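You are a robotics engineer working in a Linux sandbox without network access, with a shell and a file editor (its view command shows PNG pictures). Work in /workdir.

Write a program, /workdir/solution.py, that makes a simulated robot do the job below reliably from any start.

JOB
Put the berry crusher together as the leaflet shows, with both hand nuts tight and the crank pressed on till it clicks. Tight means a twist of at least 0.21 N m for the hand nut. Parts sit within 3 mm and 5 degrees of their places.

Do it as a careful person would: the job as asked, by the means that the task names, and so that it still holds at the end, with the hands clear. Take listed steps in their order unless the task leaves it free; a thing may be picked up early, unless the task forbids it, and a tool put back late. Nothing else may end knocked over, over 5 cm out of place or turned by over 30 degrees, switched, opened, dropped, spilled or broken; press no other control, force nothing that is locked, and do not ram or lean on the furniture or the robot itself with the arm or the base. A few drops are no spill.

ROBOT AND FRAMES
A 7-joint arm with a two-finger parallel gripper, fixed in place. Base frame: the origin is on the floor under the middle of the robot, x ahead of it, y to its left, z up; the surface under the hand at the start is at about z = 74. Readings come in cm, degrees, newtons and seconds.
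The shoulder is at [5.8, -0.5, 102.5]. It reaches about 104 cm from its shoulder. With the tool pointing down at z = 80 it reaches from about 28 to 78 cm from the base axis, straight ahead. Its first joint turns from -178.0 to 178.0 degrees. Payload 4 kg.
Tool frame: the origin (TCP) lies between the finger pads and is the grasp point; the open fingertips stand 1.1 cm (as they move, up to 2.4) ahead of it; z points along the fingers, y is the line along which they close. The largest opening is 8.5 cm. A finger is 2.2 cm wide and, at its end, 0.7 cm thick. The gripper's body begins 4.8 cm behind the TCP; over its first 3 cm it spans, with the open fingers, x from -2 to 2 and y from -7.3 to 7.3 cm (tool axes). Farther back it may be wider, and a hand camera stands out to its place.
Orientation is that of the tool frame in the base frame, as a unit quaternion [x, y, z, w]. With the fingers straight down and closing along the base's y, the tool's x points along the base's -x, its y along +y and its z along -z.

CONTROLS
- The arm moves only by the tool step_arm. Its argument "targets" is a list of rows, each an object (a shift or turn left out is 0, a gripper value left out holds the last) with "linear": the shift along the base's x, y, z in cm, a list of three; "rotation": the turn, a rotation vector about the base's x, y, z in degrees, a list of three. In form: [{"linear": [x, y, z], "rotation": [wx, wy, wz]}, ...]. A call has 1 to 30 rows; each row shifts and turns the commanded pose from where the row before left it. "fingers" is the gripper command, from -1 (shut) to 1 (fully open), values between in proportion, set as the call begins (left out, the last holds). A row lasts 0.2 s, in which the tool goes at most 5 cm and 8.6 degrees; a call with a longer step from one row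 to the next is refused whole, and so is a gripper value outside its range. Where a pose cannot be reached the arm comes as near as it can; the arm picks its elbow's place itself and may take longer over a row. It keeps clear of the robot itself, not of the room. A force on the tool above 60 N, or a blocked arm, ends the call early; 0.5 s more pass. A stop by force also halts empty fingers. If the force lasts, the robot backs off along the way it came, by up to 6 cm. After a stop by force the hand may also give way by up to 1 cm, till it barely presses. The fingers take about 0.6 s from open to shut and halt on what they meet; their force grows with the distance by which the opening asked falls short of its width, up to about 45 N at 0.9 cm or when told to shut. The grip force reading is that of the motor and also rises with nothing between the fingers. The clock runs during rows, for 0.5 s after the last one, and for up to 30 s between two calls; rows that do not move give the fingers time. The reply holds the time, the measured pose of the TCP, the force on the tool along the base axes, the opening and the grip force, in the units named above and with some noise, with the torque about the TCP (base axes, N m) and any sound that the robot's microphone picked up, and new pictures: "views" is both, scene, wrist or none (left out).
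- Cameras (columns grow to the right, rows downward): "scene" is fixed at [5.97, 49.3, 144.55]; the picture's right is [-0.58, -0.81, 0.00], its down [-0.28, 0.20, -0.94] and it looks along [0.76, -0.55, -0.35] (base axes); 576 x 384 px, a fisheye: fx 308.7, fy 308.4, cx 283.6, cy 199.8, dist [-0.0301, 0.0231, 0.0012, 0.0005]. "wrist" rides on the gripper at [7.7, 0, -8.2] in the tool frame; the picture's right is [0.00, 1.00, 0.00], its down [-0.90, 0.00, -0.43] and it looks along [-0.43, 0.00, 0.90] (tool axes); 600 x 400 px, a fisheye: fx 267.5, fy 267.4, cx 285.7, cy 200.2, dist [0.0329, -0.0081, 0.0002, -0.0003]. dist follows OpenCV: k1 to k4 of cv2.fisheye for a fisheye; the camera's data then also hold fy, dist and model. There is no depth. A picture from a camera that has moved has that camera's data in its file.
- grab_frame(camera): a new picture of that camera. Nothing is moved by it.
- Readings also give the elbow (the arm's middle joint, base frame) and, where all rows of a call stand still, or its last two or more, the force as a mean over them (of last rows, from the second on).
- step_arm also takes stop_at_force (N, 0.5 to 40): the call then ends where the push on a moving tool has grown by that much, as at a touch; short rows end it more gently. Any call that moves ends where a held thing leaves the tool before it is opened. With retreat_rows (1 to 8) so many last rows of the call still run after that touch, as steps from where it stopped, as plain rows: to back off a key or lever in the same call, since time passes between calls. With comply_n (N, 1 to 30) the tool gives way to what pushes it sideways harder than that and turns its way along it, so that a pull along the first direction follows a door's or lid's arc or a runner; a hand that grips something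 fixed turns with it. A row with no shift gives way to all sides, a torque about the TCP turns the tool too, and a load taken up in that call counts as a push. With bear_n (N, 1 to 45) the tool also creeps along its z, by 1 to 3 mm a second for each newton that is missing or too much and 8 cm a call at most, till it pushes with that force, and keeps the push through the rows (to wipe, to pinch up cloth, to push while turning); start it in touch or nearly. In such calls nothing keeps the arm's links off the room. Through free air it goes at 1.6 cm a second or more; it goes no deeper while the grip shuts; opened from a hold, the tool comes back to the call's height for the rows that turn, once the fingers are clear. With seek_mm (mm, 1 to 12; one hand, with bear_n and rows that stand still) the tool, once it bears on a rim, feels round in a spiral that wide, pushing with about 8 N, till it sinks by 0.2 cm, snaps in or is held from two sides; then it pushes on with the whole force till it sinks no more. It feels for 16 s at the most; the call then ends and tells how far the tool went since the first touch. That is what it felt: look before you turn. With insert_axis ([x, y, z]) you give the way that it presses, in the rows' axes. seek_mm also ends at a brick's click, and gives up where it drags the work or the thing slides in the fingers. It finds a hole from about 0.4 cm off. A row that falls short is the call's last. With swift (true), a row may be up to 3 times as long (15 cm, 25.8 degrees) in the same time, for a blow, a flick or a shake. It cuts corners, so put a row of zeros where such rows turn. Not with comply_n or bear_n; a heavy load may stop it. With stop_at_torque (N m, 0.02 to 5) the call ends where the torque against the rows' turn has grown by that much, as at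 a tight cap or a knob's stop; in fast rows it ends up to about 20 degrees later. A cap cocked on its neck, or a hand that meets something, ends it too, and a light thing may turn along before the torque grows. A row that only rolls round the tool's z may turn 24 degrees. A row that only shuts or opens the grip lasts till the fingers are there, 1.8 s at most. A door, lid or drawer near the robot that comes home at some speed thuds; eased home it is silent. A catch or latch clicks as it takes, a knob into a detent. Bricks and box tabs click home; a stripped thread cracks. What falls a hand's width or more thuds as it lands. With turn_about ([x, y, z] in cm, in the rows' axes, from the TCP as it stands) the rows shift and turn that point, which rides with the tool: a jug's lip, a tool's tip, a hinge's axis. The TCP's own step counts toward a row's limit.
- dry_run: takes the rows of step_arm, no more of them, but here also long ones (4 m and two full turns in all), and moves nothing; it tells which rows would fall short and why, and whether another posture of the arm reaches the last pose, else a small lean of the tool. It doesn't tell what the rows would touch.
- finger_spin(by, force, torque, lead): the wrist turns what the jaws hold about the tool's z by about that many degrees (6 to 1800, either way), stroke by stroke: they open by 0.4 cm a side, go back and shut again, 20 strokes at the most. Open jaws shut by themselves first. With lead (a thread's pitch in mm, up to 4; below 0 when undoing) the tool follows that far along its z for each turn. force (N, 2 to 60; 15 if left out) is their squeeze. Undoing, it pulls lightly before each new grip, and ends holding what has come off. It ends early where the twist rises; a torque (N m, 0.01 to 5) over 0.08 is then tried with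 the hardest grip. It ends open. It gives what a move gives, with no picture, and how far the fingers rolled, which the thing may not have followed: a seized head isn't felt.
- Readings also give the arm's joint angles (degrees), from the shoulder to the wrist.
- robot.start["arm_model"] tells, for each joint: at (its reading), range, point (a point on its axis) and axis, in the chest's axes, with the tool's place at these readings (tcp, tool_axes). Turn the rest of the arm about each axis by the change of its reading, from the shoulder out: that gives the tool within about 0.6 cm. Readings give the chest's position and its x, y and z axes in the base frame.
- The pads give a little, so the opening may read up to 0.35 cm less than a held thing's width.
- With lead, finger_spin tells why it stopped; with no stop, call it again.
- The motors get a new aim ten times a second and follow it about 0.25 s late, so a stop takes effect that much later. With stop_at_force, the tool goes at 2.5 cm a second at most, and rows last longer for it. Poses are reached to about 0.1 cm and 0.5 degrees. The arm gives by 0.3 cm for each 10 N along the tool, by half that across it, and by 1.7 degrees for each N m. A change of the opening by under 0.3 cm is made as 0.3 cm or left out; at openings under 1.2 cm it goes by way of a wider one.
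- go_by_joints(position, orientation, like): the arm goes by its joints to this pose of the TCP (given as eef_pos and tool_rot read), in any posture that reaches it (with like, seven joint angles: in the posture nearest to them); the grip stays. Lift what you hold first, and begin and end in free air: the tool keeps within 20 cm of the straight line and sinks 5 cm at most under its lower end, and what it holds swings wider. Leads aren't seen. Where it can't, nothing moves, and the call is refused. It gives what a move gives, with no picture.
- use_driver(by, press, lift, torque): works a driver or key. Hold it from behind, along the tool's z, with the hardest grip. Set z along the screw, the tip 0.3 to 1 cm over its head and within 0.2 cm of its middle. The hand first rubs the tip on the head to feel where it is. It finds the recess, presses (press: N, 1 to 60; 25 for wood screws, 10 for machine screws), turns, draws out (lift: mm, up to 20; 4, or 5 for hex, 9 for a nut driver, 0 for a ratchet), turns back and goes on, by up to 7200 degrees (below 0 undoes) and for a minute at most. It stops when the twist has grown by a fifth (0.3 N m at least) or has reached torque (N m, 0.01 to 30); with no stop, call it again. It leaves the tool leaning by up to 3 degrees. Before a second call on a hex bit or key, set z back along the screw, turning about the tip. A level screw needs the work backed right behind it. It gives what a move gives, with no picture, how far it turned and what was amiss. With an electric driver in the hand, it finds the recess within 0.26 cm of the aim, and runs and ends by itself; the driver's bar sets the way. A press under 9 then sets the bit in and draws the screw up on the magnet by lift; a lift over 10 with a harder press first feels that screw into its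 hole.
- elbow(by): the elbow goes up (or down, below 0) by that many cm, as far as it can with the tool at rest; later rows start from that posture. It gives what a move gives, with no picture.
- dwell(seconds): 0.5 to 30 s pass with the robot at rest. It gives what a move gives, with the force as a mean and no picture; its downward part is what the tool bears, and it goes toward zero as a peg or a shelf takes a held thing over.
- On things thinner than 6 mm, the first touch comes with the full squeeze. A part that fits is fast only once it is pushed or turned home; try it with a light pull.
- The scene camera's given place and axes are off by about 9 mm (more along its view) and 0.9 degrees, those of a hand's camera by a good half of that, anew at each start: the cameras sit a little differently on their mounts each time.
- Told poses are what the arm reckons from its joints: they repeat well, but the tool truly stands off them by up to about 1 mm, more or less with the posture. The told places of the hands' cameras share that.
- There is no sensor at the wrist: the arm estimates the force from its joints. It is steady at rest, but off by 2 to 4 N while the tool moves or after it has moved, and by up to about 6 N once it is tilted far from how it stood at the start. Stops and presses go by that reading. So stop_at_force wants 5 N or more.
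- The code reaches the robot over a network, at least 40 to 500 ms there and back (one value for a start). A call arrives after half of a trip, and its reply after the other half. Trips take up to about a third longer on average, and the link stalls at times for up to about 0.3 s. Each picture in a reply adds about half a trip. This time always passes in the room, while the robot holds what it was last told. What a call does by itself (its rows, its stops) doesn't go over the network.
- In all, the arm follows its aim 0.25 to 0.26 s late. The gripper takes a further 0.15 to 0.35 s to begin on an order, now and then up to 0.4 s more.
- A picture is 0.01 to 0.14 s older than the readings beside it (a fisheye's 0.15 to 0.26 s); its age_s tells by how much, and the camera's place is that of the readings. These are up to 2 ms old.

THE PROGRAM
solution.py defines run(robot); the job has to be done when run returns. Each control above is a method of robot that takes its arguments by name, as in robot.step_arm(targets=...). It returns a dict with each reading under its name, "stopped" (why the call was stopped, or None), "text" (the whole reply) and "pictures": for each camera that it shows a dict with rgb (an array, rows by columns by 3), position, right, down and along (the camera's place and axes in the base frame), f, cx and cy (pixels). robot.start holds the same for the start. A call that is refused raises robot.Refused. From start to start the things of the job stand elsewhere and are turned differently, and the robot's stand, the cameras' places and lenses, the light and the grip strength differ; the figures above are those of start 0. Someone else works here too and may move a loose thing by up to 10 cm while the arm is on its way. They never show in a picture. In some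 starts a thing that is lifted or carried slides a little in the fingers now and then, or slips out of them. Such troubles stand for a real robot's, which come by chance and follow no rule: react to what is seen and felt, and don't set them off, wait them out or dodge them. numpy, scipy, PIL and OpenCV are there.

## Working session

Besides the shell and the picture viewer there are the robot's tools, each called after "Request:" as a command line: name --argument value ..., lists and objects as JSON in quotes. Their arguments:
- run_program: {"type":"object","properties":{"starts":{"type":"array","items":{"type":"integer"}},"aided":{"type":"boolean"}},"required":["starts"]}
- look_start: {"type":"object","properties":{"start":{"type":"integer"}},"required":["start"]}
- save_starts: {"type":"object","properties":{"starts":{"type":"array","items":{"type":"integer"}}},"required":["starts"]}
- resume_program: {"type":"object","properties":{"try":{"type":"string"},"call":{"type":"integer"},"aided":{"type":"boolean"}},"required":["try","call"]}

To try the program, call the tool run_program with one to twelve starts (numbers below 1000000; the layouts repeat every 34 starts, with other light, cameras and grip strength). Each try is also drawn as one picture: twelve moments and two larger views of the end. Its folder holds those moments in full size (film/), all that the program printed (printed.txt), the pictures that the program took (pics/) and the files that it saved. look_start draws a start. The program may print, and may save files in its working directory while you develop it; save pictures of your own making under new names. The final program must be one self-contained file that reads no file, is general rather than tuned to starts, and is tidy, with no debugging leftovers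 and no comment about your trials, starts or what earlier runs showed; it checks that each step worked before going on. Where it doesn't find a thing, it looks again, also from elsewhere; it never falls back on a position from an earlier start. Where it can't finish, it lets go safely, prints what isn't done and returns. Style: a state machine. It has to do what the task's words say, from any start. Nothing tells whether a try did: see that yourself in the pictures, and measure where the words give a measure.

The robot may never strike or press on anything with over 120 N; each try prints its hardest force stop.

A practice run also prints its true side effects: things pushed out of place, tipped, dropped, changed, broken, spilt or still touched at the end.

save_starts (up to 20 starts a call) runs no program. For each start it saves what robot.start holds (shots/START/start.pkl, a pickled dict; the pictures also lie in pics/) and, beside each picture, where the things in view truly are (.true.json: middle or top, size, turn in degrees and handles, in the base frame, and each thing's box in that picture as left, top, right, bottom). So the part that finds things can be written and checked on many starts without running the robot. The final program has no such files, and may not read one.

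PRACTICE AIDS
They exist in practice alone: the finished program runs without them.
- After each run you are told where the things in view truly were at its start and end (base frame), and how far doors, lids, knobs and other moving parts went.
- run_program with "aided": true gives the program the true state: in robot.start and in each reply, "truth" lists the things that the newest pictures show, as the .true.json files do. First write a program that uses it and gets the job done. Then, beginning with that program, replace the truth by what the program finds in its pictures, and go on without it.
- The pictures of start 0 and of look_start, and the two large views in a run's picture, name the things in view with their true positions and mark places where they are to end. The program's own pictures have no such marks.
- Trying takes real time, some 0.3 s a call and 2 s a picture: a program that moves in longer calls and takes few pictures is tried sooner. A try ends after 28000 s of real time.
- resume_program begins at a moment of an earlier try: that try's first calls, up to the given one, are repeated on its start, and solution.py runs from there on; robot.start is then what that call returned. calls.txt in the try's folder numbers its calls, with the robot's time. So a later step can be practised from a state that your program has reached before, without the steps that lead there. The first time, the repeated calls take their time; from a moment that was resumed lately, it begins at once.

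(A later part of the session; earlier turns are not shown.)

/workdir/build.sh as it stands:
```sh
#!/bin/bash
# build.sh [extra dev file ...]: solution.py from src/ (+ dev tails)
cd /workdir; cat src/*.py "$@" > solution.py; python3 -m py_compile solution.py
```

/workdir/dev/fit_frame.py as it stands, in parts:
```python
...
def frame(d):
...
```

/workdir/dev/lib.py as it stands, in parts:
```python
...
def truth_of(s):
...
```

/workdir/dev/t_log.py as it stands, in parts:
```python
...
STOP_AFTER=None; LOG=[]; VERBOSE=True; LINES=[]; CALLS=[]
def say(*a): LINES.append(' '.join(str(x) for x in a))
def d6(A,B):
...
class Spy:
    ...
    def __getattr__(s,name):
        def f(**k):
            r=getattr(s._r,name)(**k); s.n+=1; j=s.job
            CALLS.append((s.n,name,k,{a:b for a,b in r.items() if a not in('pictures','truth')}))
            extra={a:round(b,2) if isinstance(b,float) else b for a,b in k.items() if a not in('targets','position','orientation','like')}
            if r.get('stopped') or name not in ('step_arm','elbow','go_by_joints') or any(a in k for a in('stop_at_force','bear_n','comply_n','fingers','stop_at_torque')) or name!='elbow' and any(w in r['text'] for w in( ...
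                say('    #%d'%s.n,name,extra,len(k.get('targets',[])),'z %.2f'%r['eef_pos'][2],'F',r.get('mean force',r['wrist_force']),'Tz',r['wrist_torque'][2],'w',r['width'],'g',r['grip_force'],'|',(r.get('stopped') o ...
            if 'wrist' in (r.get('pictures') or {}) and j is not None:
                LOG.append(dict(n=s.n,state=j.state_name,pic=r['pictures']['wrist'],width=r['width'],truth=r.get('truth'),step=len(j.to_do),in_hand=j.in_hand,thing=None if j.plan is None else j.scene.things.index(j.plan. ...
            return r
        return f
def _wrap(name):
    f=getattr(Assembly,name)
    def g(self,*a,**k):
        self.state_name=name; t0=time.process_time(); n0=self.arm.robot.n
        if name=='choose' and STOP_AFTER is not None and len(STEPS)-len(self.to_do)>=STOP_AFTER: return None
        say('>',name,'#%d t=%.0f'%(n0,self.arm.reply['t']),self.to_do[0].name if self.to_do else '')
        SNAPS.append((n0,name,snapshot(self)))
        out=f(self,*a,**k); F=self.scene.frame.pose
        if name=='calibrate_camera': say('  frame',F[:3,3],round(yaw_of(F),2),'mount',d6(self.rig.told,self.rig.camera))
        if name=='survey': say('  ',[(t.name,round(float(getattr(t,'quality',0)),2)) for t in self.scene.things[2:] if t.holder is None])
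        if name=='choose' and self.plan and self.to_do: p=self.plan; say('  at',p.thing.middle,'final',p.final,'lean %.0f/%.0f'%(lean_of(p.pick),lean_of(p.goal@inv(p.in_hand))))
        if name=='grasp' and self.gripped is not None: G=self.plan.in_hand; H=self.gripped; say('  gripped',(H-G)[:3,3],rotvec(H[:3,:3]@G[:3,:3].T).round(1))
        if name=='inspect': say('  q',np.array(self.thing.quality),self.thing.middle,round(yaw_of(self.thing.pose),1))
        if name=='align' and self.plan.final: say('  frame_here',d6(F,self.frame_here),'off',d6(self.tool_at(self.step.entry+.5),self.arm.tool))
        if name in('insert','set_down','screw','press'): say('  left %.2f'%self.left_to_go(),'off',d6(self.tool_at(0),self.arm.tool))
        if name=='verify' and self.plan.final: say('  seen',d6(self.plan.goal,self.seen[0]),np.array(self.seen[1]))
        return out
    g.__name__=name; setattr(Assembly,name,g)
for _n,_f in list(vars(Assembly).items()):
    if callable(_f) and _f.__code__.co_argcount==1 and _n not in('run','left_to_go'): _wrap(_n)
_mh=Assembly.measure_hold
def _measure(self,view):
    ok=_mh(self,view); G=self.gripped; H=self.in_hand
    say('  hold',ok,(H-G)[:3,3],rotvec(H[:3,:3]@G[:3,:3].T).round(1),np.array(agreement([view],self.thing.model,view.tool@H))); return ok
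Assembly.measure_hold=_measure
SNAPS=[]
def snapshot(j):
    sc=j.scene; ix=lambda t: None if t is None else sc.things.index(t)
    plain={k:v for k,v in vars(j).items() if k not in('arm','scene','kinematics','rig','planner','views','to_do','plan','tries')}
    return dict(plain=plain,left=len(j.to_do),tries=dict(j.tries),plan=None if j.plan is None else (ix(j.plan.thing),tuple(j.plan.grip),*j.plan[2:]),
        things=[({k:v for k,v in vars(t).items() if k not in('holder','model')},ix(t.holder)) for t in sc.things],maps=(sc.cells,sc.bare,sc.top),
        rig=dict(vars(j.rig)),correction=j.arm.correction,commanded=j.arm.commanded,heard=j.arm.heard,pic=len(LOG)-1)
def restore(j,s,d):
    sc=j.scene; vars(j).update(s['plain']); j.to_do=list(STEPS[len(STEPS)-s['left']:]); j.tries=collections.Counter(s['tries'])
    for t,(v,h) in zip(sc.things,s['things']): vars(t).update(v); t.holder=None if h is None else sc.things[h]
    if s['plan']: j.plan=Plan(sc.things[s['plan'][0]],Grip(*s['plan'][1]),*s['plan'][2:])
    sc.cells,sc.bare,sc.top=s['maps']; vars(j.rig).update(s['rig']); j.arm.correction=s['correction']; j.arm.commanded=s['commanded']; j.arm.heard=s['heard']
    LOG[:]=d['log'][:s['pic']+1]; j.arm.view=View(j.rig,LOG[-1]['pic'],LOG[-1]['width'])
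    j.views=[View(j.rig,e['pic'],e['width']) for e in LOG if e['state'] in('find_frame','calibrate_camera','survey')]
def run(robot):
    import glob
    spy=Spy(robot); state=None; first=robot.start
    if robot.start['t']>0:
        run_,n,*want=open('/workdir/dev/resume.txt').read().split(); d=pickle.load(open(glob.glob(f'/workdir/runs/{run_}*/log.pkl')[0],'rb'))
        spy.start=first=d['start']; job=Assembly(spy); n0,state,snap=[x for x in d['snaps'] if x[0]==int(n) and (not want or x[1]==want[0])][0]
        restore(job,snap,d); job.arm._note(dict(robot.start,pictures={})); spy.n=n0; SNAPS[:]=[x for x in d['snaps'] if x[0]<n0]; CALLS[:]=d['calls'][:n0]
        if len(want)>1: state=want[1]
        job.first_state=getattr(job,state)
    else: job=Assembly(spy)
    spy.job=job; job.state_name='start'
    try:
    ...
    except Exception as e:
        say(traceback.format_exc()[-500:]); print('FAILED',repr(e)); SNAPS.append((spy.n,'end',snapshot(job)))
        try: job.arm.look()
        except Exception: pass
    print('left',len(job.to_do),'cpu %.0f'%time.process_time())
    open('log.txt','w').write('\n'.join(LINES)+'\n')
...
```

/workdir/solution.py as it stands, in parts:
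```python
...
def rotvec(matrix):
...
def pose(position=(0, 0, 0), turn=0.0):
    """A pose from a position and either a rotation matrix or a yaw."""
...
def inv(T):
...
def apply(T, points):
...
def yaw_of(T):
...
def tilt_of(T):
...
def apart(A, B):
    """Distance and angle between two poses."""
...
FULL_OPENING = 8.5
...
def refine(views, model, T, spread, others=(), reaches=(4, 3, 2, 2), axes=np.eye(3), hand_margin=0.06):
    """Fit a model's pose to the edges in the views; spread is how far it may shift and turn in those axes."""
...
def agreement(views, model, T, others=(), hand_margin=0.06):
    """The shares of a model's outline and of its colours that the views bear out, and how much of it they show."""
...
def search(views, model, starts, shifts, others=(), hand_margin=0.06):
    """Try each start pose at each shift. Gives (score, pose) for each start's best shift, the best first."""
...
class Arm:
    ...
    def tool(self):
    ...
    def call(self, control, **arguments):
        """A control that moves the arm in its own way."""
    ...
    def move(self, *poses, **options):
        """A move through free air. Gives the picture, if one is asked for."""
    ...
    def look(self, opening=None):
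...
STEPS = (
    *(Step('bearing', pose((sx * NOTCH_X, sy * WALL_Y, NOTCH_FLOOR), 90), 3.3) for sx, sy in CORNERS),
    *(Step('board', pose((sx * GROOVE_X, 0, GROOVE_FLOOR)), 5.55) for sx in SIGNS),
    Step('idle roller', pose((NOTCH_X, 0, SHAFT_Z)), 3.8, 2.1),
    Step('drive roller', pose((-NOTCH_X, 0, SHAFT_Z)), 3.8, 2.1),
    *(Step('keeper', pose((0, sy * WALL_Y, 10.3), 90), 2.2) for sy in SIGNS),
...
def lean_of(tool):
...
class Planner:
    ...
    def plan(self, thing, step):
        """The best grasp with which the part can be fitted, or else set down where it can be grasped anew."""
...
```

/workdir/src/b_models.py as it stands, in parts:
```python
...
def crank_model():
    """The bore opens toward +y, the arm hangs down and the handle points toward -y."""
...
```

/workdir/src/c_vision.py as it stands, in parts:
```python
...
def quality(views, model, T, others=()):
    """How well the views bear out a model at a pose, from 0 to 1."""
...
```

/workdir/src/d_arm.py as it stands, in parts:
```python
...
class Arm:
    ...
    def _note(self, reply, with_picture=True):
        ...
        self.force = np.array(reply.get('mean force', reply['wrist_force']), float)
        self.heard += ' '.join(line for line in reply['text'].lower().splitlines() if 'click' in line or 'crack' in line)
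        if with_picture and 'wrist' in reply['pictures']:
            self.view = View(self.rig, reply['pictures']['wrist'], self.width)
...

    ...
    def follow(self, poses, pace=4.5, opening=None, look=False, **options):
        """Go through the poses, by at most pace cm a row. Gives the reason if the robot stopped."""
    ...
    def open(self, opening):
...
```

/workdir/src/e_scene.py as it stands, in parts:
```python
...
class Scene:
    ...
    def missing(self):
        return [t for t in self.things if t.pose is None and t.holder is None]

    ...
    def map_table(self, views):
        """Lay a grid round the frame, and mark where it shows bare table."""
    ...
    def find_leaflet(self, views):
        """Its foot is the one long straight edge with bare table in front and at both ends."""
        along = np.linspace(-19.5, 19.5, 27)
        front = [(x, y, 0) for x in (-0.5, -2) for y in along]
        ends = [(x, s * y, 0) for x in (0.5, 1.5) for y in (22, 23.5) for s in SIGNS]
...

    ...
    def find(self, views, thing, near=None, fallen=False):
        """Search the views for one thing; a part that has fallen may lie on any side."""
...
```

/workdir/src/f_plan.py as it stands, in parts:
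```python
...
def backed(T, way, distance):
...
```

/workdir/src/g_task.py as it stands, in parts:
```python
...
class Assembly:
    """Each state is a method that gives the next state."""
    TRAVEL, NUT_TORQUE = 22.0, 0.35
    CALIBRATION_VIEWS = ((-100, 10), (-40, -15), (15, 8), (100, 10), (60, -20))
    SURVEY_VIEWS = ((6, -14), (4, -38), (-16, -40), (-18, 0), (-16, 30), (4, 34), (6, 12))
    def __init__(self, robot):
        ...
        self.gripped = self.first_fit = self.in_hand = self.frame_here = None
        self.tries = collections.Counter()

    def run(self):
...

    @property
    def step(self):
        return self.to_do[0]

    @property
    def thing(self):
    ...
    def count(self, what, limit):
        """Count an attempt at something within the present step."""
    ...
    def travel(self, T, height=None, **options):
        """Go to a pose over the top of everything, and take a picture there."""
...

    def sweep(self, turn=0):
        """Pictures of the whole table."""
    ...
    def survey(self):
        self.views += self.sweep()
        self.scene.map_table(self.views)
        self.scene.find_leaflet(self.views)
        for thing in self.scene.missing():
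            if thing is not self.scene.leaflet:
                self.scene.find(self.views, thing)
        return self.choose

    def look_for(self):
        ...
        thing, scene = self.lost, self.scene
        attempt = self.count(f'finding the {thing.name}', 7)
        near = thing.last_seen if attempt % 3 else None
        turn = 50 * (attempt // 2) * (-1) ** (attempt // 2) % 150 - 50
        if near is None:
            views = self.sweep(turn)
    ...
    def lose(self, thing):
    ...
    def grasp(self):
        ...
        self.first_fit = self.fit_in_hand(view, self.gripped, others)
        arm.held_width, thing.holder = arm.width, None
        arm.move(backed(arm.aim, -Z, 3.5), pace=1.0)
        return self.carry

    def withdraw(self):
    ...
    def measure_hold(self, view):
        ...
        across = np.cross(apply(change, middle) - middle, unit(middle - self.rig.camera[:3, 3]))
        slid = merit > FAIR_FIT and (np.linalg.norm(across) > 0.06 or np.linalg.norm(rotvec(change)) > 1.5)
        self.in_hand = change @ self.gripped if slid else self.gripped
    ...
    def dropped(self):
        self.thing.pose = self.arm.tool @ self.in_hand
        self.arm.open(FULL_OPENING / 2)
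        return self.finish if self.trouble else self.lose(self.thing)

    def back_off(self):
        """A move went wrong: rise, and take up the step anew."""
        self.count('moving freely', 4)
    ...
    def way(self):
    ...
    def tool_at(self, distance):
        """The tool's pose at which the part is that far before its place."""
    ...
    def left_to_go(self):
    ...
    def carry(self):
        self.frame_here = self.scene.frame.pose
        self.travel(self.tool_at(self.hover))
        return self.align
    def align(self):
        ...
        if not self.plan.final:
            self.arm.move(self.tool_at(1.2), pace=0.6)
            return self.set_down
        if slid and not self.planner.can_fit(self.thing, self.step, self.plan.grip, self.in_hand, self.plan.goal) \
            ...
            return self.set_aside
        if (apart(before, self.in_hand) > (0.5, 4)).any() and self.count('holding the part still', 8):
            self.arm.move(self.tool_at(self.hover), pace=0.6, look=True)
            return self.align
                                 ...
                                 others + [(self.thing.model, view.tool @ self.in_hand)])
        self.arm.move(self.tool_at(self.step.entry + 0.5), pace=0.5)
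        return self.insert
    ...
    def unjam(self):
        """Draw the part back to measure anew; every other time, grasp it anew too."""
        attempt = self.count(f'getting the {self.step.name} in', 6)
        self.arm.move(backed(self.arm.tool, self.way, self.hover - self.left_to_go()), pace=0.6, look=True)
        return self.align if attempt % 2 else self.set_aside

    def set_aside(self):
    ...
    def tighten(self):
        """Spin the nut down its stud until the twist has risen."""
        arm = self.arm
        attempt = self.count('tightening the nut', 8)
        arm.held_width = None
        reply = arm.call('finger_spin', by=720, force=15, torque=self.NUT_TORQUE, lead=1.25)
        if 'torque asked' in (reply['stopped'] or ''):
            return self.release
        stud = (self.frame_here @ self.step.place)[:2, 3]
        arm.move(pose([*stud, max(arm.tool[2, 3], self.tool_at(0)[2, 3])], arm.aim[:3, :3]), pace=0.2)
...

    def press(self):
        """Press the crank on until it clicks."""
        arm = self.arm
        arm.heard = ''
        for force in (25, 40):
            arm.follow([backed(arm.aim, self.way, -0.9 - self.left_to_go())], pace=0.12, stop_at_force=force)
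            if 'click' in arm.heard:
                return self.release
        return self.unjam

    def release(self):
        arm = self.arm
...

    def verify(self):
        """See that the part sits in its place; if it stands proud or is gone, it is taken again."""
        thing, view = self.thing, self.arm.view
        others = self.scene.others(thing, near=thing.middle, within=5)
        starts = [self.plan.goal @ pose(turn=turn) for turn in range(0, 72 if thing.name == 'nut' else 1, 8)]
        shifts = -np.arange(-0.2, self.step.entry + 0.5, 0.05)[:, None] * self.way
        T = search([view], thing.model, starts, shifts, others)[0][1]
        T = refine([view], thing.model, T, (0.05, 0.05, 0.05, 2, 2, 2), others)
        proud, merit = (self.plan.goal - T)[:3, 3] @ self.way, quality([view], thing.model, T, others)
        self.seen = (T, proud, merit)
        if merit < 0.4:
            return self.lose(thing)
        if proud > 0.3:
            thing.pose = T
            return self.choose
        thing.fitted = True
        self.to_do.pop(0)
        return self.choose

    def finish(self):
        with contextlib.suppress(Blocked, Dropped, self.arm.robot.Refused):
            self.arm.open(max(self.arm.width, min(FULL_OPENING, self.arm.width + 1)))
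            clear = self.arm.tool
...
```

```bash
cd /workdir && python3 - <<'E'
def sub(p,a,b):
    s=open(p).read(); assert s.count(a)==1,(p,a,s.count(a)); open(p,'w').write(s.replace(a,b))
g='src/g_task.py'
sub(g,'''        self.views += self.sweep()
        self.scene.map_table(self.views)
        self.scene.find_leaflet(self.views)
        for thing in self.scene.missing():
            if thing is not self.scene.leaflet:
                self.scene.find(self.views, thing)
        return self.choose
''','''        """Find everything on the table; while something is missing, look again with the hand turned."""
        scene, attempt = self.scene, self.count('surveying the table', 6)
        self.views += self.sweep(self.TURNS[attempt % 3])
        scene.map_table(self.views)
        scene.find_leaflet(self.views)
        for thing in scene.missing():
            scene.find(self.views, thing)
        return self.survey if scene.missing() and attempt < 3 else self.choose
''')
sub(g,"    def sweep(self, turn=0):","    def sweep(self, turn):")
sub(g,"    CALIBRATION_VIEWS =","    TURNS = (-55, 0, 55)\n    CALIBRATION_VIEWS =")
sub(g,'''        near = thing.last_seen if attempt % 3 else None
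        turn = 50 * (attempt // 2) * (-1) ** (attempt // 2) % 150 - 50
''','''        near, turn = thing.last_seen if attempt % 4 else None, self.TURNS[attempt % 3]
''')
sub(g,"attempt = self.count(f'finding the {thing.name}', 7)","attempt = self.count(f'finding the {thing.name}', 9)")
sub(g,'''        arm.held_width, thing.holder = arm.width, None
        arm.move(''','''        arm.held_width, thing.holder = arm.width, None
        if plan.final and apart(thing.pose, plan.goal)[0] < self.step.entry + 1:
            return self.insert
        arm.move(''')
sub(g,'''        self.thing.pose = self.arm.tool @ self.in_hand
        self.arm.open(FULL_OPENING / 2)
        return self.finish if self.trouble else self.lose(self.thing)
''','''        self.thing.pose = self.arm.tool @ self.in_hand
        if self.plan.final and apart(self.thing.pose, self.plan.goal)[0] < self.hover:
            return self.release
        self.arm.open(FULL_OPENING / 2)
        return self.finish if self.trouble else self.lose(self.thing)
''')
sub(g,'''        if (apart(before, self.in_hand) > (0.5, 4)).any() and self.count('holding the part still', 8):
''','''        if (apart(before, self.in_hand) > (0.5, 4)).any():
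            self.count('holding the part still', 8)
''')
sub(g,'''        attempt = self.count('tightening the nut', 8)
        arm.held_width = None
        reply = arm.call('finger_spin', by=720, force=15, torque=self.NUT_TORQUE, lead=1.25)
        if 'torque asked' in (reply['stopped'] or ''):
            return self.release
''','''        self.count('tightening the nut', 9)
        arm.held_width = None
        reply = arm.call('finger_spin', by=720, force=15, torque=self.NUT_TORQUE, lead=1.25)
        if arm.width < self.plan.grip.width:
            return self.release
        if 'torque asked' in (reply['stopped'] or ''):
            self.felt_home = self.left_to_go() < 0.35
            return self.release if self.felt_home else self.unscrew
''')
sub(g,'''    def press(self):
''','''    def unscrew(self):
        """The nut has bound before its seat: take it off again."""
        self.arm.call('finger_spin', by=-1800, force=30, lead=-1.25)
        self.arm.held_width = self.plan.grip.width
        self.arm.look(opening=0)
        return self.unjam

    def press(self):
''')
sub(g,'''            if 'click' in arm.heard:
                return self.release
''','''            self.felt_home = 'click' in arm.heard
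            if self.felt_home:
                return self.release
''')
s=open(g).read(); a=s.index('    def verify(self)'); b=s.index('    def finish(self)')
s=s[:a]+'''    def verify(self):
        """See that the part sits in its place. If it stands proud it is pushed again, if it is gone it is sought."""
        thing, view = self.thing, self.arm.view
        others = self.scene.others(thing, near=thing.middle, within=5)
        starts = [self.plan.goal @ pose(turn=turn) for turn in (range(-36, 36, 6) if thing.name == 'nut' else [0])]
        shifts = -np.arange(-0.2, self.step.entry + 0.5, 0.05)[:, None] * self.way
        T = search([view], thing.model, starts, shifts, others)[0][1]
        T = refine([view], thing.model, T, (0.05, 0.05, 0.05, 2, 2, 2), others)
        proud, merit = (self.plan.goal - T)[:3, 3] @ self.way, quality([view], thing.model, T, others)
        self.seen = (T, proud, merit)
        if self.felt_home or (merit > 0.4 and proud < 0.3 and thing.name not in ('nut', 'crank')):
            thing.fitted, self.felt_home = True, False
            self.to_do.pop(0)
            return self.choose
        if merit < 0.4:
            return self.lose(thing)
        self.count(f'pushing the {thing.name} home', 3)
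        thing.pose, self.plan = T, self.plan._replace(pick=T @ inv(self.plan.in_hand))
        self.arm.open(self.plan.grip.opening)
        return self.grasp

'''+s[b:]
s=s.replace("        self.tries = collections.Counter()\n","        self.felt_home, self.tries = False, collections.Counter()\n")
open(g,'w').write(s)
sub('src/e_scene.py',"return [t for t in self.things if t.pose is None and t.holder is None]","return [t for t in self.things[2:] if t.pose is None and t.holder is None]")
sub('src/e_scene.py','''        along = np.linspace(-19.5, 19.5, 27)
''','''        along = np.linspace(-19.5, 19.5, 27)
''')

t='dev/t_log.py'
s=open(t).read()
a=s.index('def _wrap'); b=s.index('def restore')
s=s[:a]+'''def _wrap(name):
    f=getattr(Assembly,name)
    def g(self,*a,**k):
        self.state_name=name; t0=time.process_time(); n0=self.arm.robot.n
        if name=='choose' and STOP_AFTER is not None and len(STEPS)-len(self.to_do)>=STOP_AFTER: return None
        say('>',name,'#%d t=%.0f'%(n0,self.arm.reply['t']),self.to_do[0].name if self.to_do else '')
        if name in ODD: EVENTS.append('%s#%d(%s)'%(name,n0,self.to_do[0].name if self.to_do else ''))
        SNAPS.append((n0,name,snapshot(self)))
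        if name in HOOKS:
            out=HOOKS[name](self)
            if out: return out
        out=f(self,*a,**k); F=self.scene.frame.pose
        if name=='calibrate_camera': say('  frame',F[:3,3],round(yaw_of(F),2),'mount',d6(self.rig.told,self.rig.camera))
        if name=='survey': say('  missing',[t.name for t in self.scene.missing()],'leaflet',self.scene.leaflet.pose is not None)
        if name=='choose' and self.plan and self.to_do: p=self.plan; say('  at',p.thing.middle,'final',p.final,'lean %.0f/%.0f'%(lean_of(p.pick),lean_of(p.goal@inv(p.in_hand))),'cpu %.1f'%(time.process_time()-t0))
        if name=='grasp' and self.arm.held_width: G=self.plan.in_hand; H=self.gripped; say('  gripped',(H-G)[:3,3],rotvec(H[:3,:3]@G[:3,:3].T).round(1),'w',self.arm.held_width)
        if name=='inspect' and self.thing.pose is not None: say('  q %.2f'%quality([self.arm.view],self.thing.model,self.thing.pose,self.scene.others(self.thing)),self.thing.middle,round(yaw_of(self.thing.pose),1))
        if name=='look_for': t=self.lost; say('  found',None if t.pose is None else (t.middle,round(tilt_of(t.pose))),'last',t.last_seen,'cpu %.1f'%(time.process_time()-t0))
        if name=='align' and self.plan.final: say('  frame_here',d6(F,self.frame_here),'off',d6(self.tool_at(self.step.entry+.5),self.arm.tool))
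        if name in('insert','set_down','tighten','press'): say('  left %.2f'%self.left_to_go(),'off',d6(self.tool_at(0),self.arm.tool))
        if name=='verify': say('  seen',d6(self.plan.goal,self.seen[0]),'proud %.2f merit %.2f'%self.seen[1:])
        return out
    g.__name__=name; setattr(Assembly,name,g)
ODD=('look_for','withdraw','dropped','back_off','unjam','set_aside','unscrew'); EVENTS=[]; HOOKS={}
for _n,_f in list(vars(Assembly).items()):
    if callable(_f) and _f.__code__.co_argcount==1 and _n not in('run','left_to_go'): _wrap(_n)
_mh=Assembly.measure_hold
def _measure(self,view):
    ok=_mh(self,view); G=self.gripped; H=self.in_hand; c=self.thing.model.centre
    say('  hold slid',ok,apply(H,c)-apply(G,c),rotvec(H[:3,:3]@G[:3,:3].T).round(1),np.array(agreement([view],self.thing.model,view.tool@H)))
    if ok: EVENTS.append('slid#%d(%s %.2f %.0f)'%(self.arm.robot.n,self.thing.name,np.linalg.norm(apply(H,c)-apply(G,c)),apart(H,G)[1]))
    return ok
Assembly.measure_hold=_measure
SNAPS=[]
def snapshot(j):
    sc=j.scene; ix=lambda t: None if t is None else sc.things.index(t)
    plain={k:v for k,v in vars(j).items() if k not in('arm','scene','kinematics','rig','planner','views','to_do','plan','tries','lost')}
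    return dict(plain=plain,left=len(j.to_do),tries=dict(j.tries),plan=None if j.plan is None else (ix(j.plan.thing),tuple(j.plan.grip),*j.plan[2:]),lost=ix(j.lost),held=j.arm.held_width,
        things=[({k:v for k,v in vars(t).items() if k not in('holder','model')},ix(t.holder)) for t in sc.things],maps=(sc.cells,sc.bare,sc.top),
        rig=dict(vars(j.rig)),correction=j.arm.correction,commanded=j.arm.commanded,heard=j.arm.heard,pic=len(LOG)-1)
'''+s[b:]
s=s.replace("    sc.cells,sc.bare,sc.top=s['maps'];","    j.arm.held_width=s.get('held'); j.lost=None if s.get('lost') is None else sc.things[s['lost']]\n    sc.cells,sc.bare,sc.top=s['maps'];")
s=s.replace("print('left',len(job.to_do),'cpu %.0f'%time.process_time())","print('left',len(job.to_do),'cpu %.0f'%time.process_time(),*EVENTS)")
s=s.replace("""            r=getattr(s._r,name)(**k); s.n+=1; j=s.job
""","""            try: r=getattr(s._r,name)(**k)
            except s.Refused as e: say('    REFUSED',name,str(e)[:300]); raise
            s.n+=1; j=s.job
""")
s=s.replace("say(traceback.format_exc()[-500:])","say(traceback.format_exc()[-900:])")
open(t,'w').write(s)
E
./build.sh dev/t_log.py && python3 -m pyflakes solution.py 2>/dev/null | head; python3 dev/plan_test.py runs/009_start11 | head -30; echo '014_start9 137 choose' > dev/resume.txt; sed -n '135,139p' runs/014_start9/calls.txt | cut -c1-200
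```

```text
start 11
  bearing      r 47 cost 3 final 1 pick lean 0 gap 1.33 | place head -0 lean 0  t 0.1
  bearing      r 53 cost 21 final 1 pick lean 6 gap 0.53 | place head -0 lean 6  t 0.1
  bearing      r 53 cost 3 final 1 pick lean 0 gap 0.89 | place head -0 lean 0  t 0.1
  bearing      r 66 cost 16 final 1 pick lean 6 gap 0.78 | place head -0 lean 6  t 0.1
  board        r 72 cost 23 final 1 pick lean 6 gap 1.33 | place head 90 lean 6  t 0.1
  board        r 68 cost 11 final 1 pick lean 0 gap 1.92 | place head 90 lean 0  t 0.0
  idle roller  r 58 cost 11 final 1 pick lean 0 gap 1.26 | place head 90 lean 0  t 0.1
  drive roller r 65 cost 11 final 1 pick lean 0 gap 1.13 | place head -90 lean 0  t 0.1
  keeper       r 72 cost 14 final 1 pick lean 6 gap 1.12 | place head -0 lean 6  t 0.1
  keeper       r 72 cost 14 final 1 pick lean 6 gap 1.04 | place head -0 lean 6  t 0.0
  nut          r 84 cost 84 final 0 pick lean 24 gap 1.24 | place head 13 lean 24  t 0.2
  nut          r 61 cost 1 final 1 pick lean 0 gap 1.10 | place head -0 lean 0  t 0.2
  nut          r 74 cost 66 final 0 pick lean 6 gap 1.25 | place head -32 lean 6  t 0.2
  nut          r 66 cost 0 final 1 pick lean 0 gap 0.89 | place head -0 lean 0  t 0.2
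  hopper       r 58 cost 2 final 1 pick lean 0 gap 5.07 | place head 0 lean 0  t 0.1
  crank        r 63 cost 38 final 1 pick lean 0 gap 0.24 | place head -90 lean 0  t 0.1
135 597.6 s step_arm
136 599.4 s step_arm
137 601.6 s step_arm
138 606.8 s step_arm
139 609.1 s step_arm
```

```bash
cd /workdir && python3 - <<'E'
t='dev/t_log.py'
s=open(t).read()
s=s.replace("run_,n,*want=open('/workdir/dev/resume.txt').read().split();","head,*code=open('/workdir/dev/resume.txt').read().splitlines(); run_,n,*want=head.split();")
s=s.replace("        job.first_state=getattr(job,state)\n","        job.first_state=getattr(job,state); exec('\\n'.join(code),globals(),dict(job=job))\n")
open(t,'w').write(s)
E
printf '014_start9 137 choose\njob.to_do.pop(0)\n' > dev/resume.txt; ./build.sh dev/t_log.py
```

```text
(no output)
```

Request:
resume_program --try "014_start9" --call 137

```text
start 9: the program ran to its end; ended at 858 s after 92 calls; force stops 0; side effects: none; picture: runs/015_start9/film.png
truly, at the start (base frame, cm): brass bearing middle [45.5, 2.8, 75.7], turned -123.0 degrees; brass bearing middle [69.3, -9.4, 75.7], turned -86.0 degrees; brass bearing middle [43.8, -7.2, 75.7], turned 76.0 degrees; brass bearing middle [64.5, -29.9, 75.7], turned -69.0 degrees; splash board middle [47.0, 48.4, 77.6], turned 5.0 degrees; splash board middle [47.4, 44.0, 77.6], turned 5.0 degrees; long drive roller middle [56.9, -21.8, 77.2], turned 3.0 degrees; black idle roller middle [49.3, -21.2, 77.2], turned 3.0 degrees; keeper bar middle [65.9, -18.1, 74.9], turned 3.0 degrees; keeper bar middle [64.5, 32.7, 74.9], turned -123.0 degrees; red hopper middle [45.6, 23.7, 77.6], turned -1.0 degrees; hand nut middle [57.9, -41.0, 75.3], turned -166.0 degrees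; hand nut middle [75.9, 28.6, 75.3], turned -120.0 degrees; red crank middle [44.4, -40.4, 79.6], turned -83.0 degrees
truly, at the end (base frame, cm): brass bearing middle [56.6, -3.3, 83.5], turned -90.0 degrees; brass bearing middle [61.3, -3.3, 83.5], turned -90.0 degrees; splash board middle [53.5, 2.1, 82.4], turned 90.0 degrees; splash board middle [64.5, 2.0, 82.4], turned 90.0 degrees; long drive roller middle [56.7, 0.9, 83.5], turned 0.0 degrees; black idle roller middle [61.4, 2.1, 83.5], turned 180.0 degrees; keeper bar middle [59.0, -3.4, 85.2], turned 86.0 degrees; red hopper middle [58.9, 1.9, 88.8], turned -90.0 degrees; red crank middle [56.7, -9.9, 80.8], turned 4.0 degrees; roller cradle middle [52.8, -22.4, 75.8], turned -90.0 degrees; leaflet middle [88.9, 1.1, 87.3], turned -109.0 degrees
Stopped: getting the crank in did not work in 6 tries. Not fitted: crank
left 1 cpu 4 slid#155(crank 0.14 2) unjam#159(crank) slid#160(crank 0.21 2) unjam#164(crank) set_aside#165(crank) slid#166(crank 0.22 3) unjam#181(crank) slid#182(crank 0.11 1) unjam#186(crank) set_aside#187(crank) slid#188(crank 0.17 2) unjam#203(crank) unjam#208(crank) set_aside#209(crank) slid#210(crank 0.09 1) unjam#225(crank) set_aside#225(crank) dropped#226(crank)
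```

```bash
cd /workdir; head -60 runs/015_start9/log.txt | cut -c1-260; python3 dev/show.py 015_start9 139 140 143 144 147 150 154 155 160 -o
```

```text
> choose #137 t=602 hopper
  at [45.58 23.73 77.65] final True lean 0/0 cpu 0.1
> inspect #137 t=602 hopper
    #138 step_arm {'views': 'wrist', 'fingers': 1.0} 19 z 95.98 F [0.26, -3.58, 0.18] Tz 0.11 w 8.51 g 0.1 |  
  q 0.83 [45.64 23.67 77.65] 88.9
> grasp #139 t=609 hopper
    #141 step_arm {'views': 'none', 'stop_at_force': 10} 8 z 80.22 F [-1.1, -2.8, -0.5] Tz 0.0 w 8.51 g 0.1 |  
    #142 step_arm {'views': 'wrist', 'fingers': -1.0} 1 z 80.27 F [-0.52, -2.81, 0.43] Tz -0.07 w 7.59 g 29.2 |  
  gripped [ 0.04 -0.04  0.06] [-0.  -0.1 -0.1] w 7.59
> carry #143 t=618 hopper
> align #144 t=623 hopper
  hold slid False [0. 0. 0.] [0. 0. 0.] [0.71 0.89 0.97]
  frame_here [ 0.   -0.01  0.  ] [-0.  0.  0.] off [ 0.01  0.09 -0.02] [ 0.1  0.1 -0.1]
> insert #145 t=625 hopper
    #146 step_arm {'views': 'none', 'stop_at_force': 16} 13 z 91.45 F [0.2, -0.1, 3.9] Tz 0.13 w 7.59 g 29.1 |  
  left 0.03 off [ 0.04  0.02 -0.03] [-0.2 -0.  -0.1]
> release #146 t=628 hopper
    #147 step_arm {'views': 'none', 'fingers': 0.98} 1 z 91.46 F [-1.13, -3.76, 1.14] Tz 0.17 w 8.44 g 0.1 |  
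> verify #148 t=633 hopper
  seen [-0.01 -0.07  0.04] [0.1 0.2 0.1] proud 0.04 merit 0.94
> choose #148 t=633 crank
  at [ 44.35 -40.37  79.53] final True lean 0/0 cpu 0.2
> inspect #148 t=633 crank
    #149 step_arm {'views': 'wrist', 'fingers': -0.01} 19 z 96.06 F [-0.22, -4.69, -0.33] Tz 0.1 w 4.16 g 0.0 |  
  q 0.97 [ 44.38 -40.33  79.53] 6.9
> grasp #150 t=640 crank
    #152 step_arm {'views': 'none', 'stop_at_force': 10} 7 z 84.21 F [-0.1, -2.2, -1.2] Tz 0.05 w 4.16 g 0.1 |  
    #153 step_arm {'views': 'wrist', 'fingers': -1.0} 1 z 84.25 F [0.22, -2.22, -0.01] Tz 0.05 w 2.6 g 28.7 |  
  gripped [-0.   -0.02 -0.01] [ 0.   0.1 -0. ] w 2.6
> carry #154 t=649 crank
> align #155 t=654 crank
  hold slid True [ 0.09  0.01 -0.1 ] [-0.1  1.5  0. ] [0.89 0.97 0.87]
  frame_here [0.   0.09 0.  ] [ 0. -0. -0.] off [ 0.01 -0.02 -0.02] [-0.2  0.4  0.1]
> insert #156 t=656 crank
    #157 step_arm {'views': 'none', 'stop_at_force': 16} 13 z 85.45 F [-2.3, -3.7, -2.0] Tz 0.05 w 2.6 g 29.1 |  
  left 0.47 off [ 0.48 -0.03  0.12] [-0.  -0.4  0.1]
> press #157 t=659 crank
    #158 step_arm {'views': 'none', 'stop_at_force': 25} 12 z 85.54 F [0.6, -15.7, -2.5] Tz 0.22 w 2.6 g 28.8 |  heard: snap
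    #159 step_arm {'views': 'none', 'stop_at_force': 40} 8 z 85.49 F [0.4, -23.6, -1.3] Tz 0.25 w 2.6 g 28.9 |  
  left -0.10 off [-0.1   0.1   0.09] [0.1 1.1 0.7]
> unjam #159 t=665 crank
    #160 step_arm {'views': 'wrist'} 11 z 85.45 F [1.17, -2.93, 1.96] Tz 0.17 w 2.6 g 28.8 |  heard: pop
> align #160 t=668 crank
  hold slid True [ 0.16  0.03 -0.13] [-0.3  2.4  0.1] [0.88 0.97 0.87]
  frame_here [0.02 0.11 0.  ] [ 0. -0. -0.] off [-0.02  0.06  0.04] [0.2 0.1 0.3]
> insert #161 t=670 crank
    #162 step_arm {'views': 'none', 'stop_at_force': 16} 12 z 85.46 F [-0.2, -2.7, -0.7] Tz 0.01 w 2.6 g 29.1 |  
  left 0.52 off [ 0.53 -0.03  0.08] [ 0.1  0.1 -0.2]
> press #162 t=674 crank
    #163 step_arm {'views': 'none', 'stop_at_force': 25} 12 z 85.49 F [-1.6, -15.1, -3.4] Tz 0.08 w 2.6 g 28.8 |  heard: snap
    #164 step_arm {'views': 'none', 'stop_at_force': 40} 8 z 85.49 F [-0.9, -24.9, -3.5] Tz 0.18 w 2.6 g 28.8 |  
  left -0.09 off [-0.08  0.06  0.08] [0.2 1.4 0.6]
> unjam #164 t=680 crank
    #165 step_arm {'views': 'wrist'} 11 z 85.44 F [0.73, -4.02, 1.07] Tz 0.05 w 2.6 g 29.1 |  heard: pop
> set_aside #165 t=683 crank
> carry #165 t=683 crank
> align #166 t=688 crank
  hold slid True [ 0.19  0.03 -0.11] [-0.2  2.7  0.1] [0.84 0.98 0.87]
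> set_down #167 t=690 crank
    #168 step_arm {'views': 'none', 'stop_at_force': 7} 8 z 84.22 F [-2.6, -2.3, 6.4] Tz -0.02 w 2.6 g 28.9 |  
```

View /tmp/a.png

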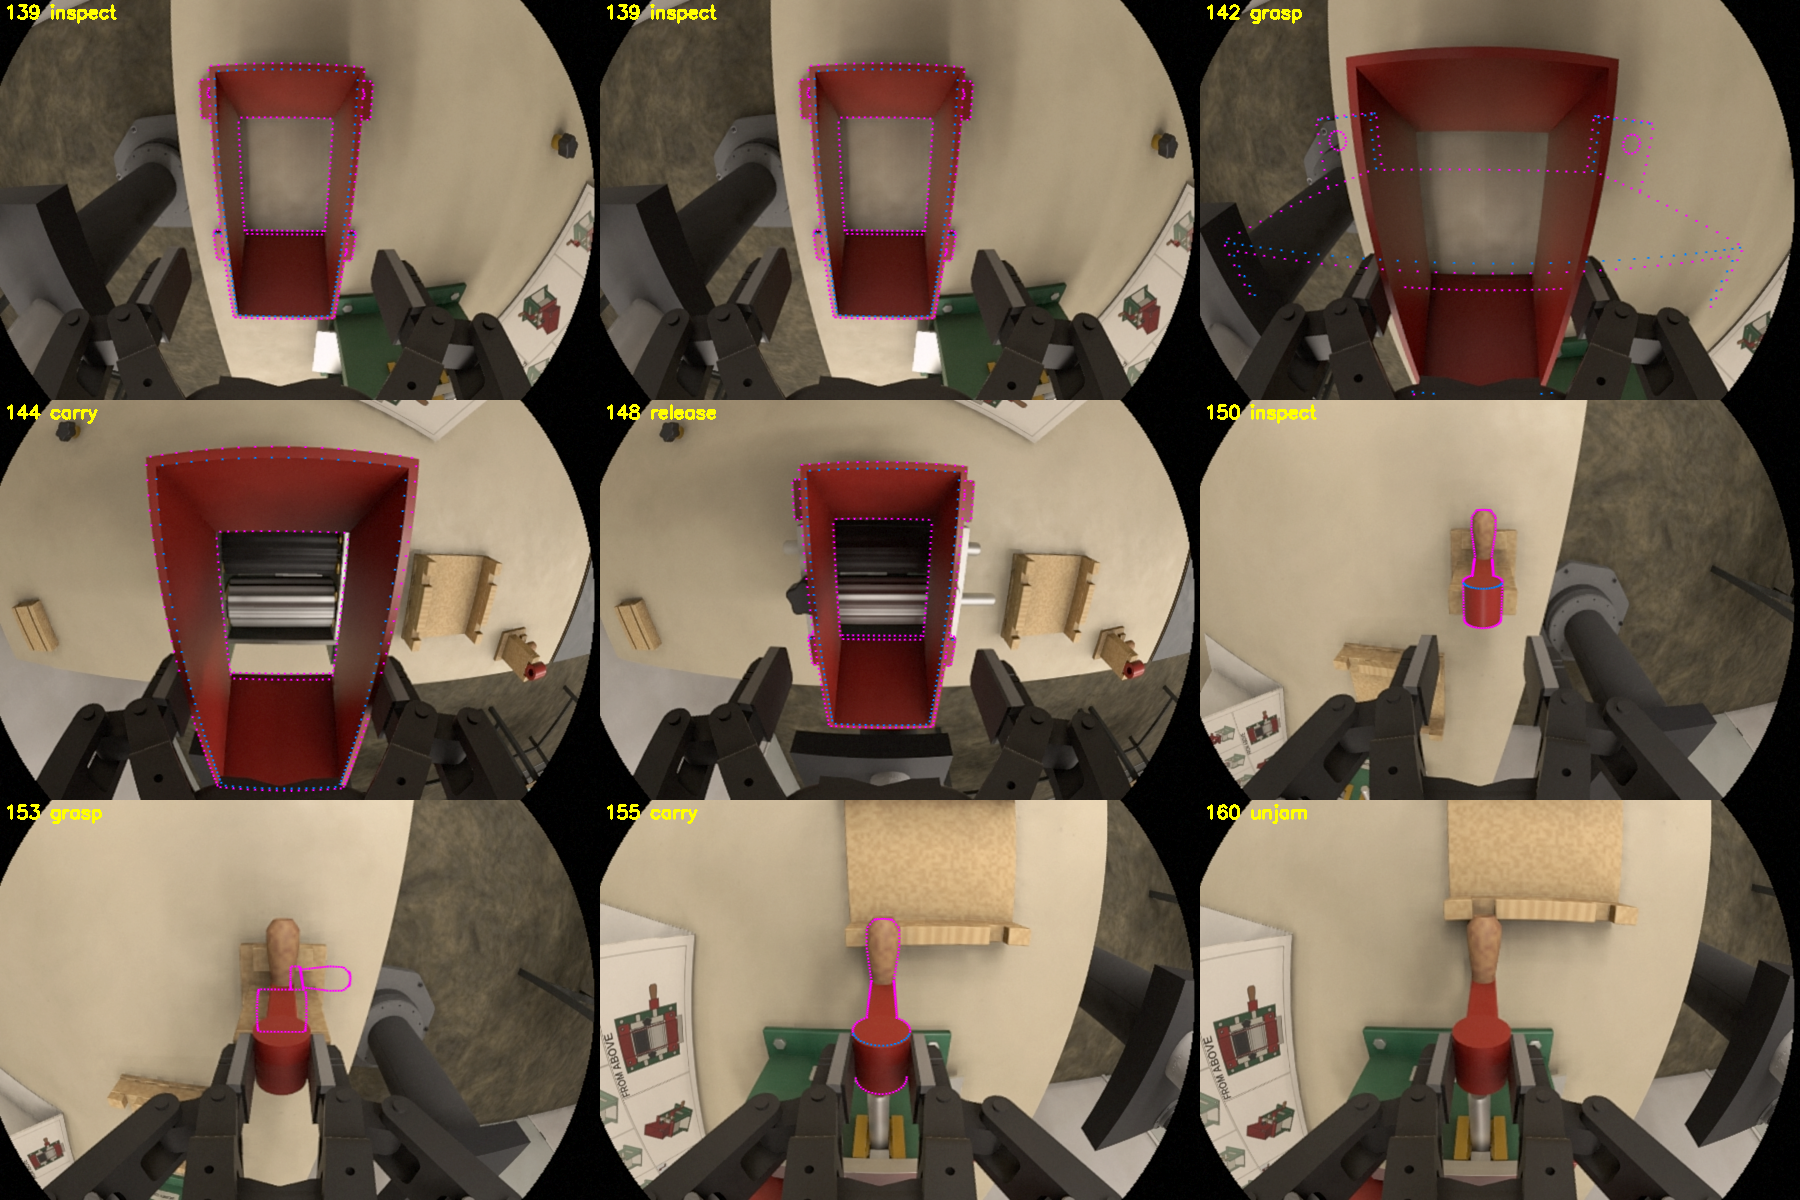

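```bash
cd /workdir && python3 - <<'E'
import pickle,numpy as np
d=pickle.load(open('runs/015_start9/log.pkl','rb'))
for n,name,k,r in d['calls']:
    if n in (156,157,158,159,160,161,162,163,164,224,225,226,227):
        s=np.sum([t.get('linear',[0,0,0]) for t in k.get('targets',[{}])],axis=0)
        print(n,s.round(2),r['eef_pos'],r['wrist_force'],r['wrist_torque'],r['width'],r['stopped'],r['t'])
print([c for c in d['calls'] if c[0]==158][0][3])
print([c for c in d['calls'] if c[0]==226][0][3]['text'])
E
tail -32 runs/015_start9/log.txt | cut -c1-220
```

```text
156 [ 0.04  1.07 -0.11] [56.66, -10.05, 85.6] [-0.1, -4.9, 0.5] [0.38, -0.26, -0.02] 2.6 None 655.7
157 [-0.01  1.8  -0.  ] [56.67, -8.21, 85.45] [-2.3, -3.7, -2.0] [0.4, -0.58, 0.05] 2.6 None 659.3
158 [0.   1.37 0.  ] [56.57, -7.69, 85.54] [0.6, -15.7, -2.5] [0.46, -0.16, 0.22] 2.6 None 662.6
159 [0.   0.85 0.  ] [56.54, -7.64, 85.49] [0.4, -23.6, -1.3] [0.12, -0.22, 0.25] 2.6 None 665.2
160 [-0.1  -5.02 -0.1 ] [56.55, -11.03, 85.45] [1.2, -2.7, 1.9] [0.48, -0.09, 0.17] 2.6 None 668.4
161 [0.09 1.   0.08] [56.58, -10.02, 85.52] [1.9, -1.9, 0.5] [0.38, 0.07, 0.12] 2.6 None 670.3
162 [0.02 1.79 0.01] [56.67, -8.26, 85.46] [-0.2, -2.7, -0.7] [0.48, -0.26, 0.01] 2.6 None 673.6
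163 [0.   1.42 0.  ] [56.6, -7.7, 85.49] [-1.6, -15.1, -3.4] [0.67, -0.36, 0.08] 2.6 None 677.0
164 [0.   0.86 0.  ] [56.58, -7.65, 85.49] [-0.9, -24.9, -3.5] [0.18, -0.24, 0.18] 2.6 None 679.6
224 [0.   1.39 0.  ] [56.59, -7.64, 85.59] [-1.8, -14.3, -1.1] [0.25, -0.3, 0.13] 2.6 None 848.4
225 [0.   0.83 0.  ] [56.57, -7.59, 85.59] [-1.5, -24.3, -0.4] [0.11, -0.29, 0.09] 2.6 None 850.8
226 [-12.58 -32.31   1.09] [57.16, -5.52, 94.94] [0.4, -3.4, 1.8] [0.52, -0.03, 0.1] 0.0 stopped in row 4: the held thing left the tool; the commanded pose is now the measured one 852.6
227 [0 0 0] [57.11, -5.56, 94.8] [-0.9, -4.1, 2.5] [0.63, -0.2, 0.11] 4.28 None 854.4
{'stopped': None, 'text': "t: 662.6\neef_pos: [56.57, -7.69, 85.54]\ntool_rot: [-0.705, 0.709, 0.008, 0.009]\nwrist_force: [0.6, -15.7, -2.5]\nwrist_torque: [0.46, -0.16, 0.22]\nwidth: 2.6\ngrip_force: 28.8\njoint angles: [2.0, 39.1, 19.1, 89.3, -16.4, 54.6, -67.6]\nelbow: [32.7, 0.41, 135.02]\njoints allow a turn about the tool's z of: [140.0, -300.0]\nchest position: [0.01, -0.02, 102.49]\nchest axes: [[1.0, 0.0, 0.0], [0.0, 1.0, 0.0003], [0.0, -0.0003, 1.0]]\nheard: snap", 't': 662.6, 'eef_pos': [56.57, -7.69, 85.54], 'tool_rot': [-0.705, 0.709, 0.008, 0.009], 'wrist_force': [0.6, -15.7, -2.5], 'wrist_torque': [0.46, -0.16, 0.22], 'width': 2.6, 'grip_force': 28.8, 'joint angles': [2.0, 39.1, 19.1, 89.3, -16.4, 54.6, -67.6], 'elbow': [32.7, 0.41, 135.02], "joints allow a turn about the tool's z of": [140.0, -300.0], 'chest position': [0.01, -0.02, 102.49], 'chest axes': [[1.0, 0.0, 0.0], [0.0, 1.0, 0.0003], [0.0, -0.0003, 1.0]], 'heard': 'snap'}
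t: 852.6
eef_pos: [57.16, -5.52, 94.94]
tool_rot: [0.709, -0.705, 0.01, -0.014]
wrist_force: [0.4, -3.4, 1.8]
wrist_torque: [0.52, -0.03, 0.1]
width: 0.0
grip_force: 23.0
joint angles: [6.7, 31.7, 21.7, 83.3, -13.0, 65.6, -72.5]
elbow: [28.18, 2.01, 138.09]
joints allow a turn about the tool's z of: [140.0, -300.0]
chest position: [0.01, 0.01, 102.49]
chest axes: [[1.0, 0.0, 0.0], [0.0, 1.0, 0.0], [0.0, 0.0, 1.0]]
stopped in row 4: the held thing left the tool; the commanded pose is now the measured one
    #212 step_arm {'views': 'none', 'stop_at_force': 7} 8 z 84.29 F [-1.7, -1.6, 4.0] Tz 0.14 w 2.6 g 29.3 |  
  left 0.04 off [-0.05 -0.01 -0.04] [ 0.   0.1 -0. ]
> release #212 t=816 crank
    #213 step_arm {'views': 'none', 'fingers': -0.2} 1 z 84.30 F [-0.06, -2.68, -1.37] Tz 0.14 w 3.4 g 0.1 |  
> choose #214 t=821 crank
  at [ 44.31 -40.3   79.53] final True lean 0/0 cpu 0.1
> inspect #214 t=821 crank
    #215 step_arm {'views': 'wrist', 'fingers': -0.01} 9 z 96.02 F [1.06, -2.68, 0.02] Tz 0.13 w 4.21 g 0.0 |  
  q 0.98 [ 44.3  -40.26  79.53] 7.4
> grasp #216 t=826 crank
    #218 step_arm {'views': 'none', 'stop_at_force': 10} 7 z 84.25 F [-0.4, -3.1, -0.2] Tz 0.07 w 4.21 g 0.0 |  
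    #219 step_arm {'views': 'wrist', 'fingers': -1.0} 1 z 84.26 F [-0.4, -3.21, -0.13] Tz 0.06 w 2.6 g 28.4 |  
  gripped [ 0.01 -0.02  0.  ] [0.  0.1 0. ] w 2.6
> carry #220 t=834 crank
> align #221 t=840 crank
  hold slid False [0. 0. 0.] [0. 0. 0.] [0.88 0.98 0.87]
  frame_here [0.01 0.1  0.  ] [-0.  0.  0.] off [ 0.03  0.02 -0.01] [ 0.1  0.1 -0.1]
> insert #222 t=841 crank
    #223 step_arm {'views': 'none', 'stop_at_force': 16} 13 z 85.62 F [-1.4, -3.5, -3.0] Tz 0.08 w 2.6 g 29.0 |  
  left 0.49 off [0.49 0.02 0.02] [ 0.   0.2 -0.1]
> press #223 t=845 crank
    #224 step_arm {'views': 'none', 'stop_at_force': 25} 12 z 85.59 F [-1.8, -14.3, -1.1] Tz 0.13 w 2.6 g 28.7 |  heard: snap
    #225 step_arm {'views': 'none', 'stop_at_force': 40} 7 z 85.59 F [-1.5, -24.3, -0.4] Tz 0.09 w 2.6 g 28.7 |  
  left -0.12 off [-0.12  0.06  0.05] [0.2 1.5 0.7]
> unjam #225 t=851 crank
> set_aside #225 t=851 crank
> carry #225 t=851 crank
    #226 step_arm {'views': 'wrist'} 24 z 94.94 F [0.4, -3.4, 1.8] Tz 0.1 w 0.0 g 23.0 | stopped in row 4: the held thing left the too 
> dropped #226 t=853 crank
    #227 step_arm {'views': 'none', 'fingers': 0.0} 1 z 94.80 F [-1.02, -4.05, 2.38] Tz 0.11 w 4.28 g 0.0 |  
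> finish #227 t=854 crank
    #228 step_arm {'views': 'none', 'fingers': 0.24} 1 z 94.81 F [-1.01, -4.03, 2.36] Tz 0.11 w 5.29 g 0.1 |  
```

```bash
cd /workdir && python3 - <<'E'
exec(open('/workdir/dev/lib.py').read())
print(sorted({t['name'] for s in range(34) for t in truth_of(s)}))
cr=crank_model(); pts=np.vstack([cr.face_points,cr.vertices])
print([t for t in truth_of(9) if 'frame' in t['name'] or 'crusher' in t['name']])
E
grep "frame \[" runs/014_start9/log.txt; ls shots/9 shots/9/pics
```

```text
['black idle roller', 'board stand', 'brass bearing', 'crank rest', 'hand nut', 'keeper bar', 'leaflet', 'long drive roller', 'red crank', 'red hopper', 'roller cradle', 'splash board']
[]
  frame [58.97  1.99 74.  ] -0.02 mount [ 0.14  0.04 -0.01] [-0.   0.5 -0.6]
shots/9:
pics
start.pkl

shots/9/pics:
000_scene.json
000_scene.png
000_scene.true.json
000_wrist.json
000_wrist.png
000_wrist.true.json
```

```bash
cd /workdir && python3 - <<'E'
def sub(p,a,b):
    s=open(p).read(); assert s.count(a)==1,(p,a,s.count(a)); open(p,'w').write(s.replace(a,b))
g='src/g_task.py'
sub(g,'''    @property
    def hover(self):
        return self.step.entry + 1.5 if self.plan.final else 2.5

''','''    def tool_at_mouth(self):
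        return self.tool_at(self.step.entry + 0.45 if self.plan.final else 1.2)

    def tool_hovering(self):
        return backed(self.tool_at_mouth(), -Z, 1.3 if self.way[2] < -0.5 else 3.0)

''')
sub(g,"self.travel(self.tool_at(self.hover))","self.travel(self.tool_hovering())")
sub(g,"            self.arm.move(self.tool_at(1.2), pace=0.6)\n","            self.arm.move(self.tool_at_mouth(), pace=0.6)\n")
sub(g,"self.arm.move(self.tool_at(self.hover), pace=0.6, look=True)","self.arm.move(self.tool_hovering(), pace=0.6, look=True)")
sub(g,"self.arm.move(self.tool_at(self.step.entry + 0.5), pace=0.5)","self.arm.move(self.tool_at_mouth(), pace=0.6)")
sub(g,"apart(self.thing.pose, self.plan.goal)[0] < self.hover:","apart(self.thing.pose, self.plan.goal)[0] < self.step.entry + 1:")
sub(g,'''        attempt = self.count(f'getting the {self.step.name} in', 6)
        self.arm.move(backed(self.arm.tool, self.way, self.hover - self.left_to_go()), pace=0.6, look=True)
        return self.align if attempt % 2 else self.set_aside
''','''        out = backed(self.arm.tool, self.way, self.step.entry + 0.45 - self.left_to_go())
        self.arm.move(out, self.tool_hovering(), pace=0.6, look=True)
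        return self.align if self.count(f'getting the {self.step.name} in', 6) % 2 else self.set_aside
''')
sub(g,'''        for force in (25, 40):
            arm.follow([backed(arm.aim, self.way, -0.9 - self.left_to_go())], pace=0.12, stop_at_force=force)
            self.felt_home = 'click' in arm.heard
            if self.felt_home:
                return self.release
        return self.unjam
''','''        for overshoot in (1.2, 2.2, 3.2):
            goal = backed(start, self.way, -overshoot)
            arm.follow([goal], pace=0.15, stop_at_force=40)
            self.felt_home = 'snap' in arm.heard or 'click' in arm.heard
            if self.felt_home:
                arm.move(arm.tool, pace=0.4)
                return self.release
        return self.unjam
''')
sub(g,'''        arm = self.arm
        arm.heard = ''
''','''        arm = self.arm
        arm.heard, start = '', backed(arm.aim, self.way, -self.left_to_go())
''')
sub(g,"            goal = backed(start, self.way, -overshoot)\n            arm.follow([goal], pace=0.15, stop_at_force=40)","            arm.follow([backed(start, self.way, -overshoot)], pace=0.15, stop_at_force=40)")
sub(g,"(np.linalg.norm(across) > 0.06 or np.linalg.norm(rotvec(change)) > 1.5)","(np.linalg.norm(across) > 0.08 or np.linalg.norm(rotvec(change)) > 2.5)")
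sub('src/d_arm.py','''        self.heard += ' '.join(line for line in reply['text'].lower().splitlines() if 'click' in line or 'crack' in line)
''','''        self.heard += str(reply.get('heard', ''))
''')
sub('dev/t_log.py',"d6(self.tool_at(self.step.entry+.5),self.arm.tool)","d6(self.tool_at_mouth(),self.arm.tool)")
E
./build.sh dev/t_log.py
```

```text
(no output)
```

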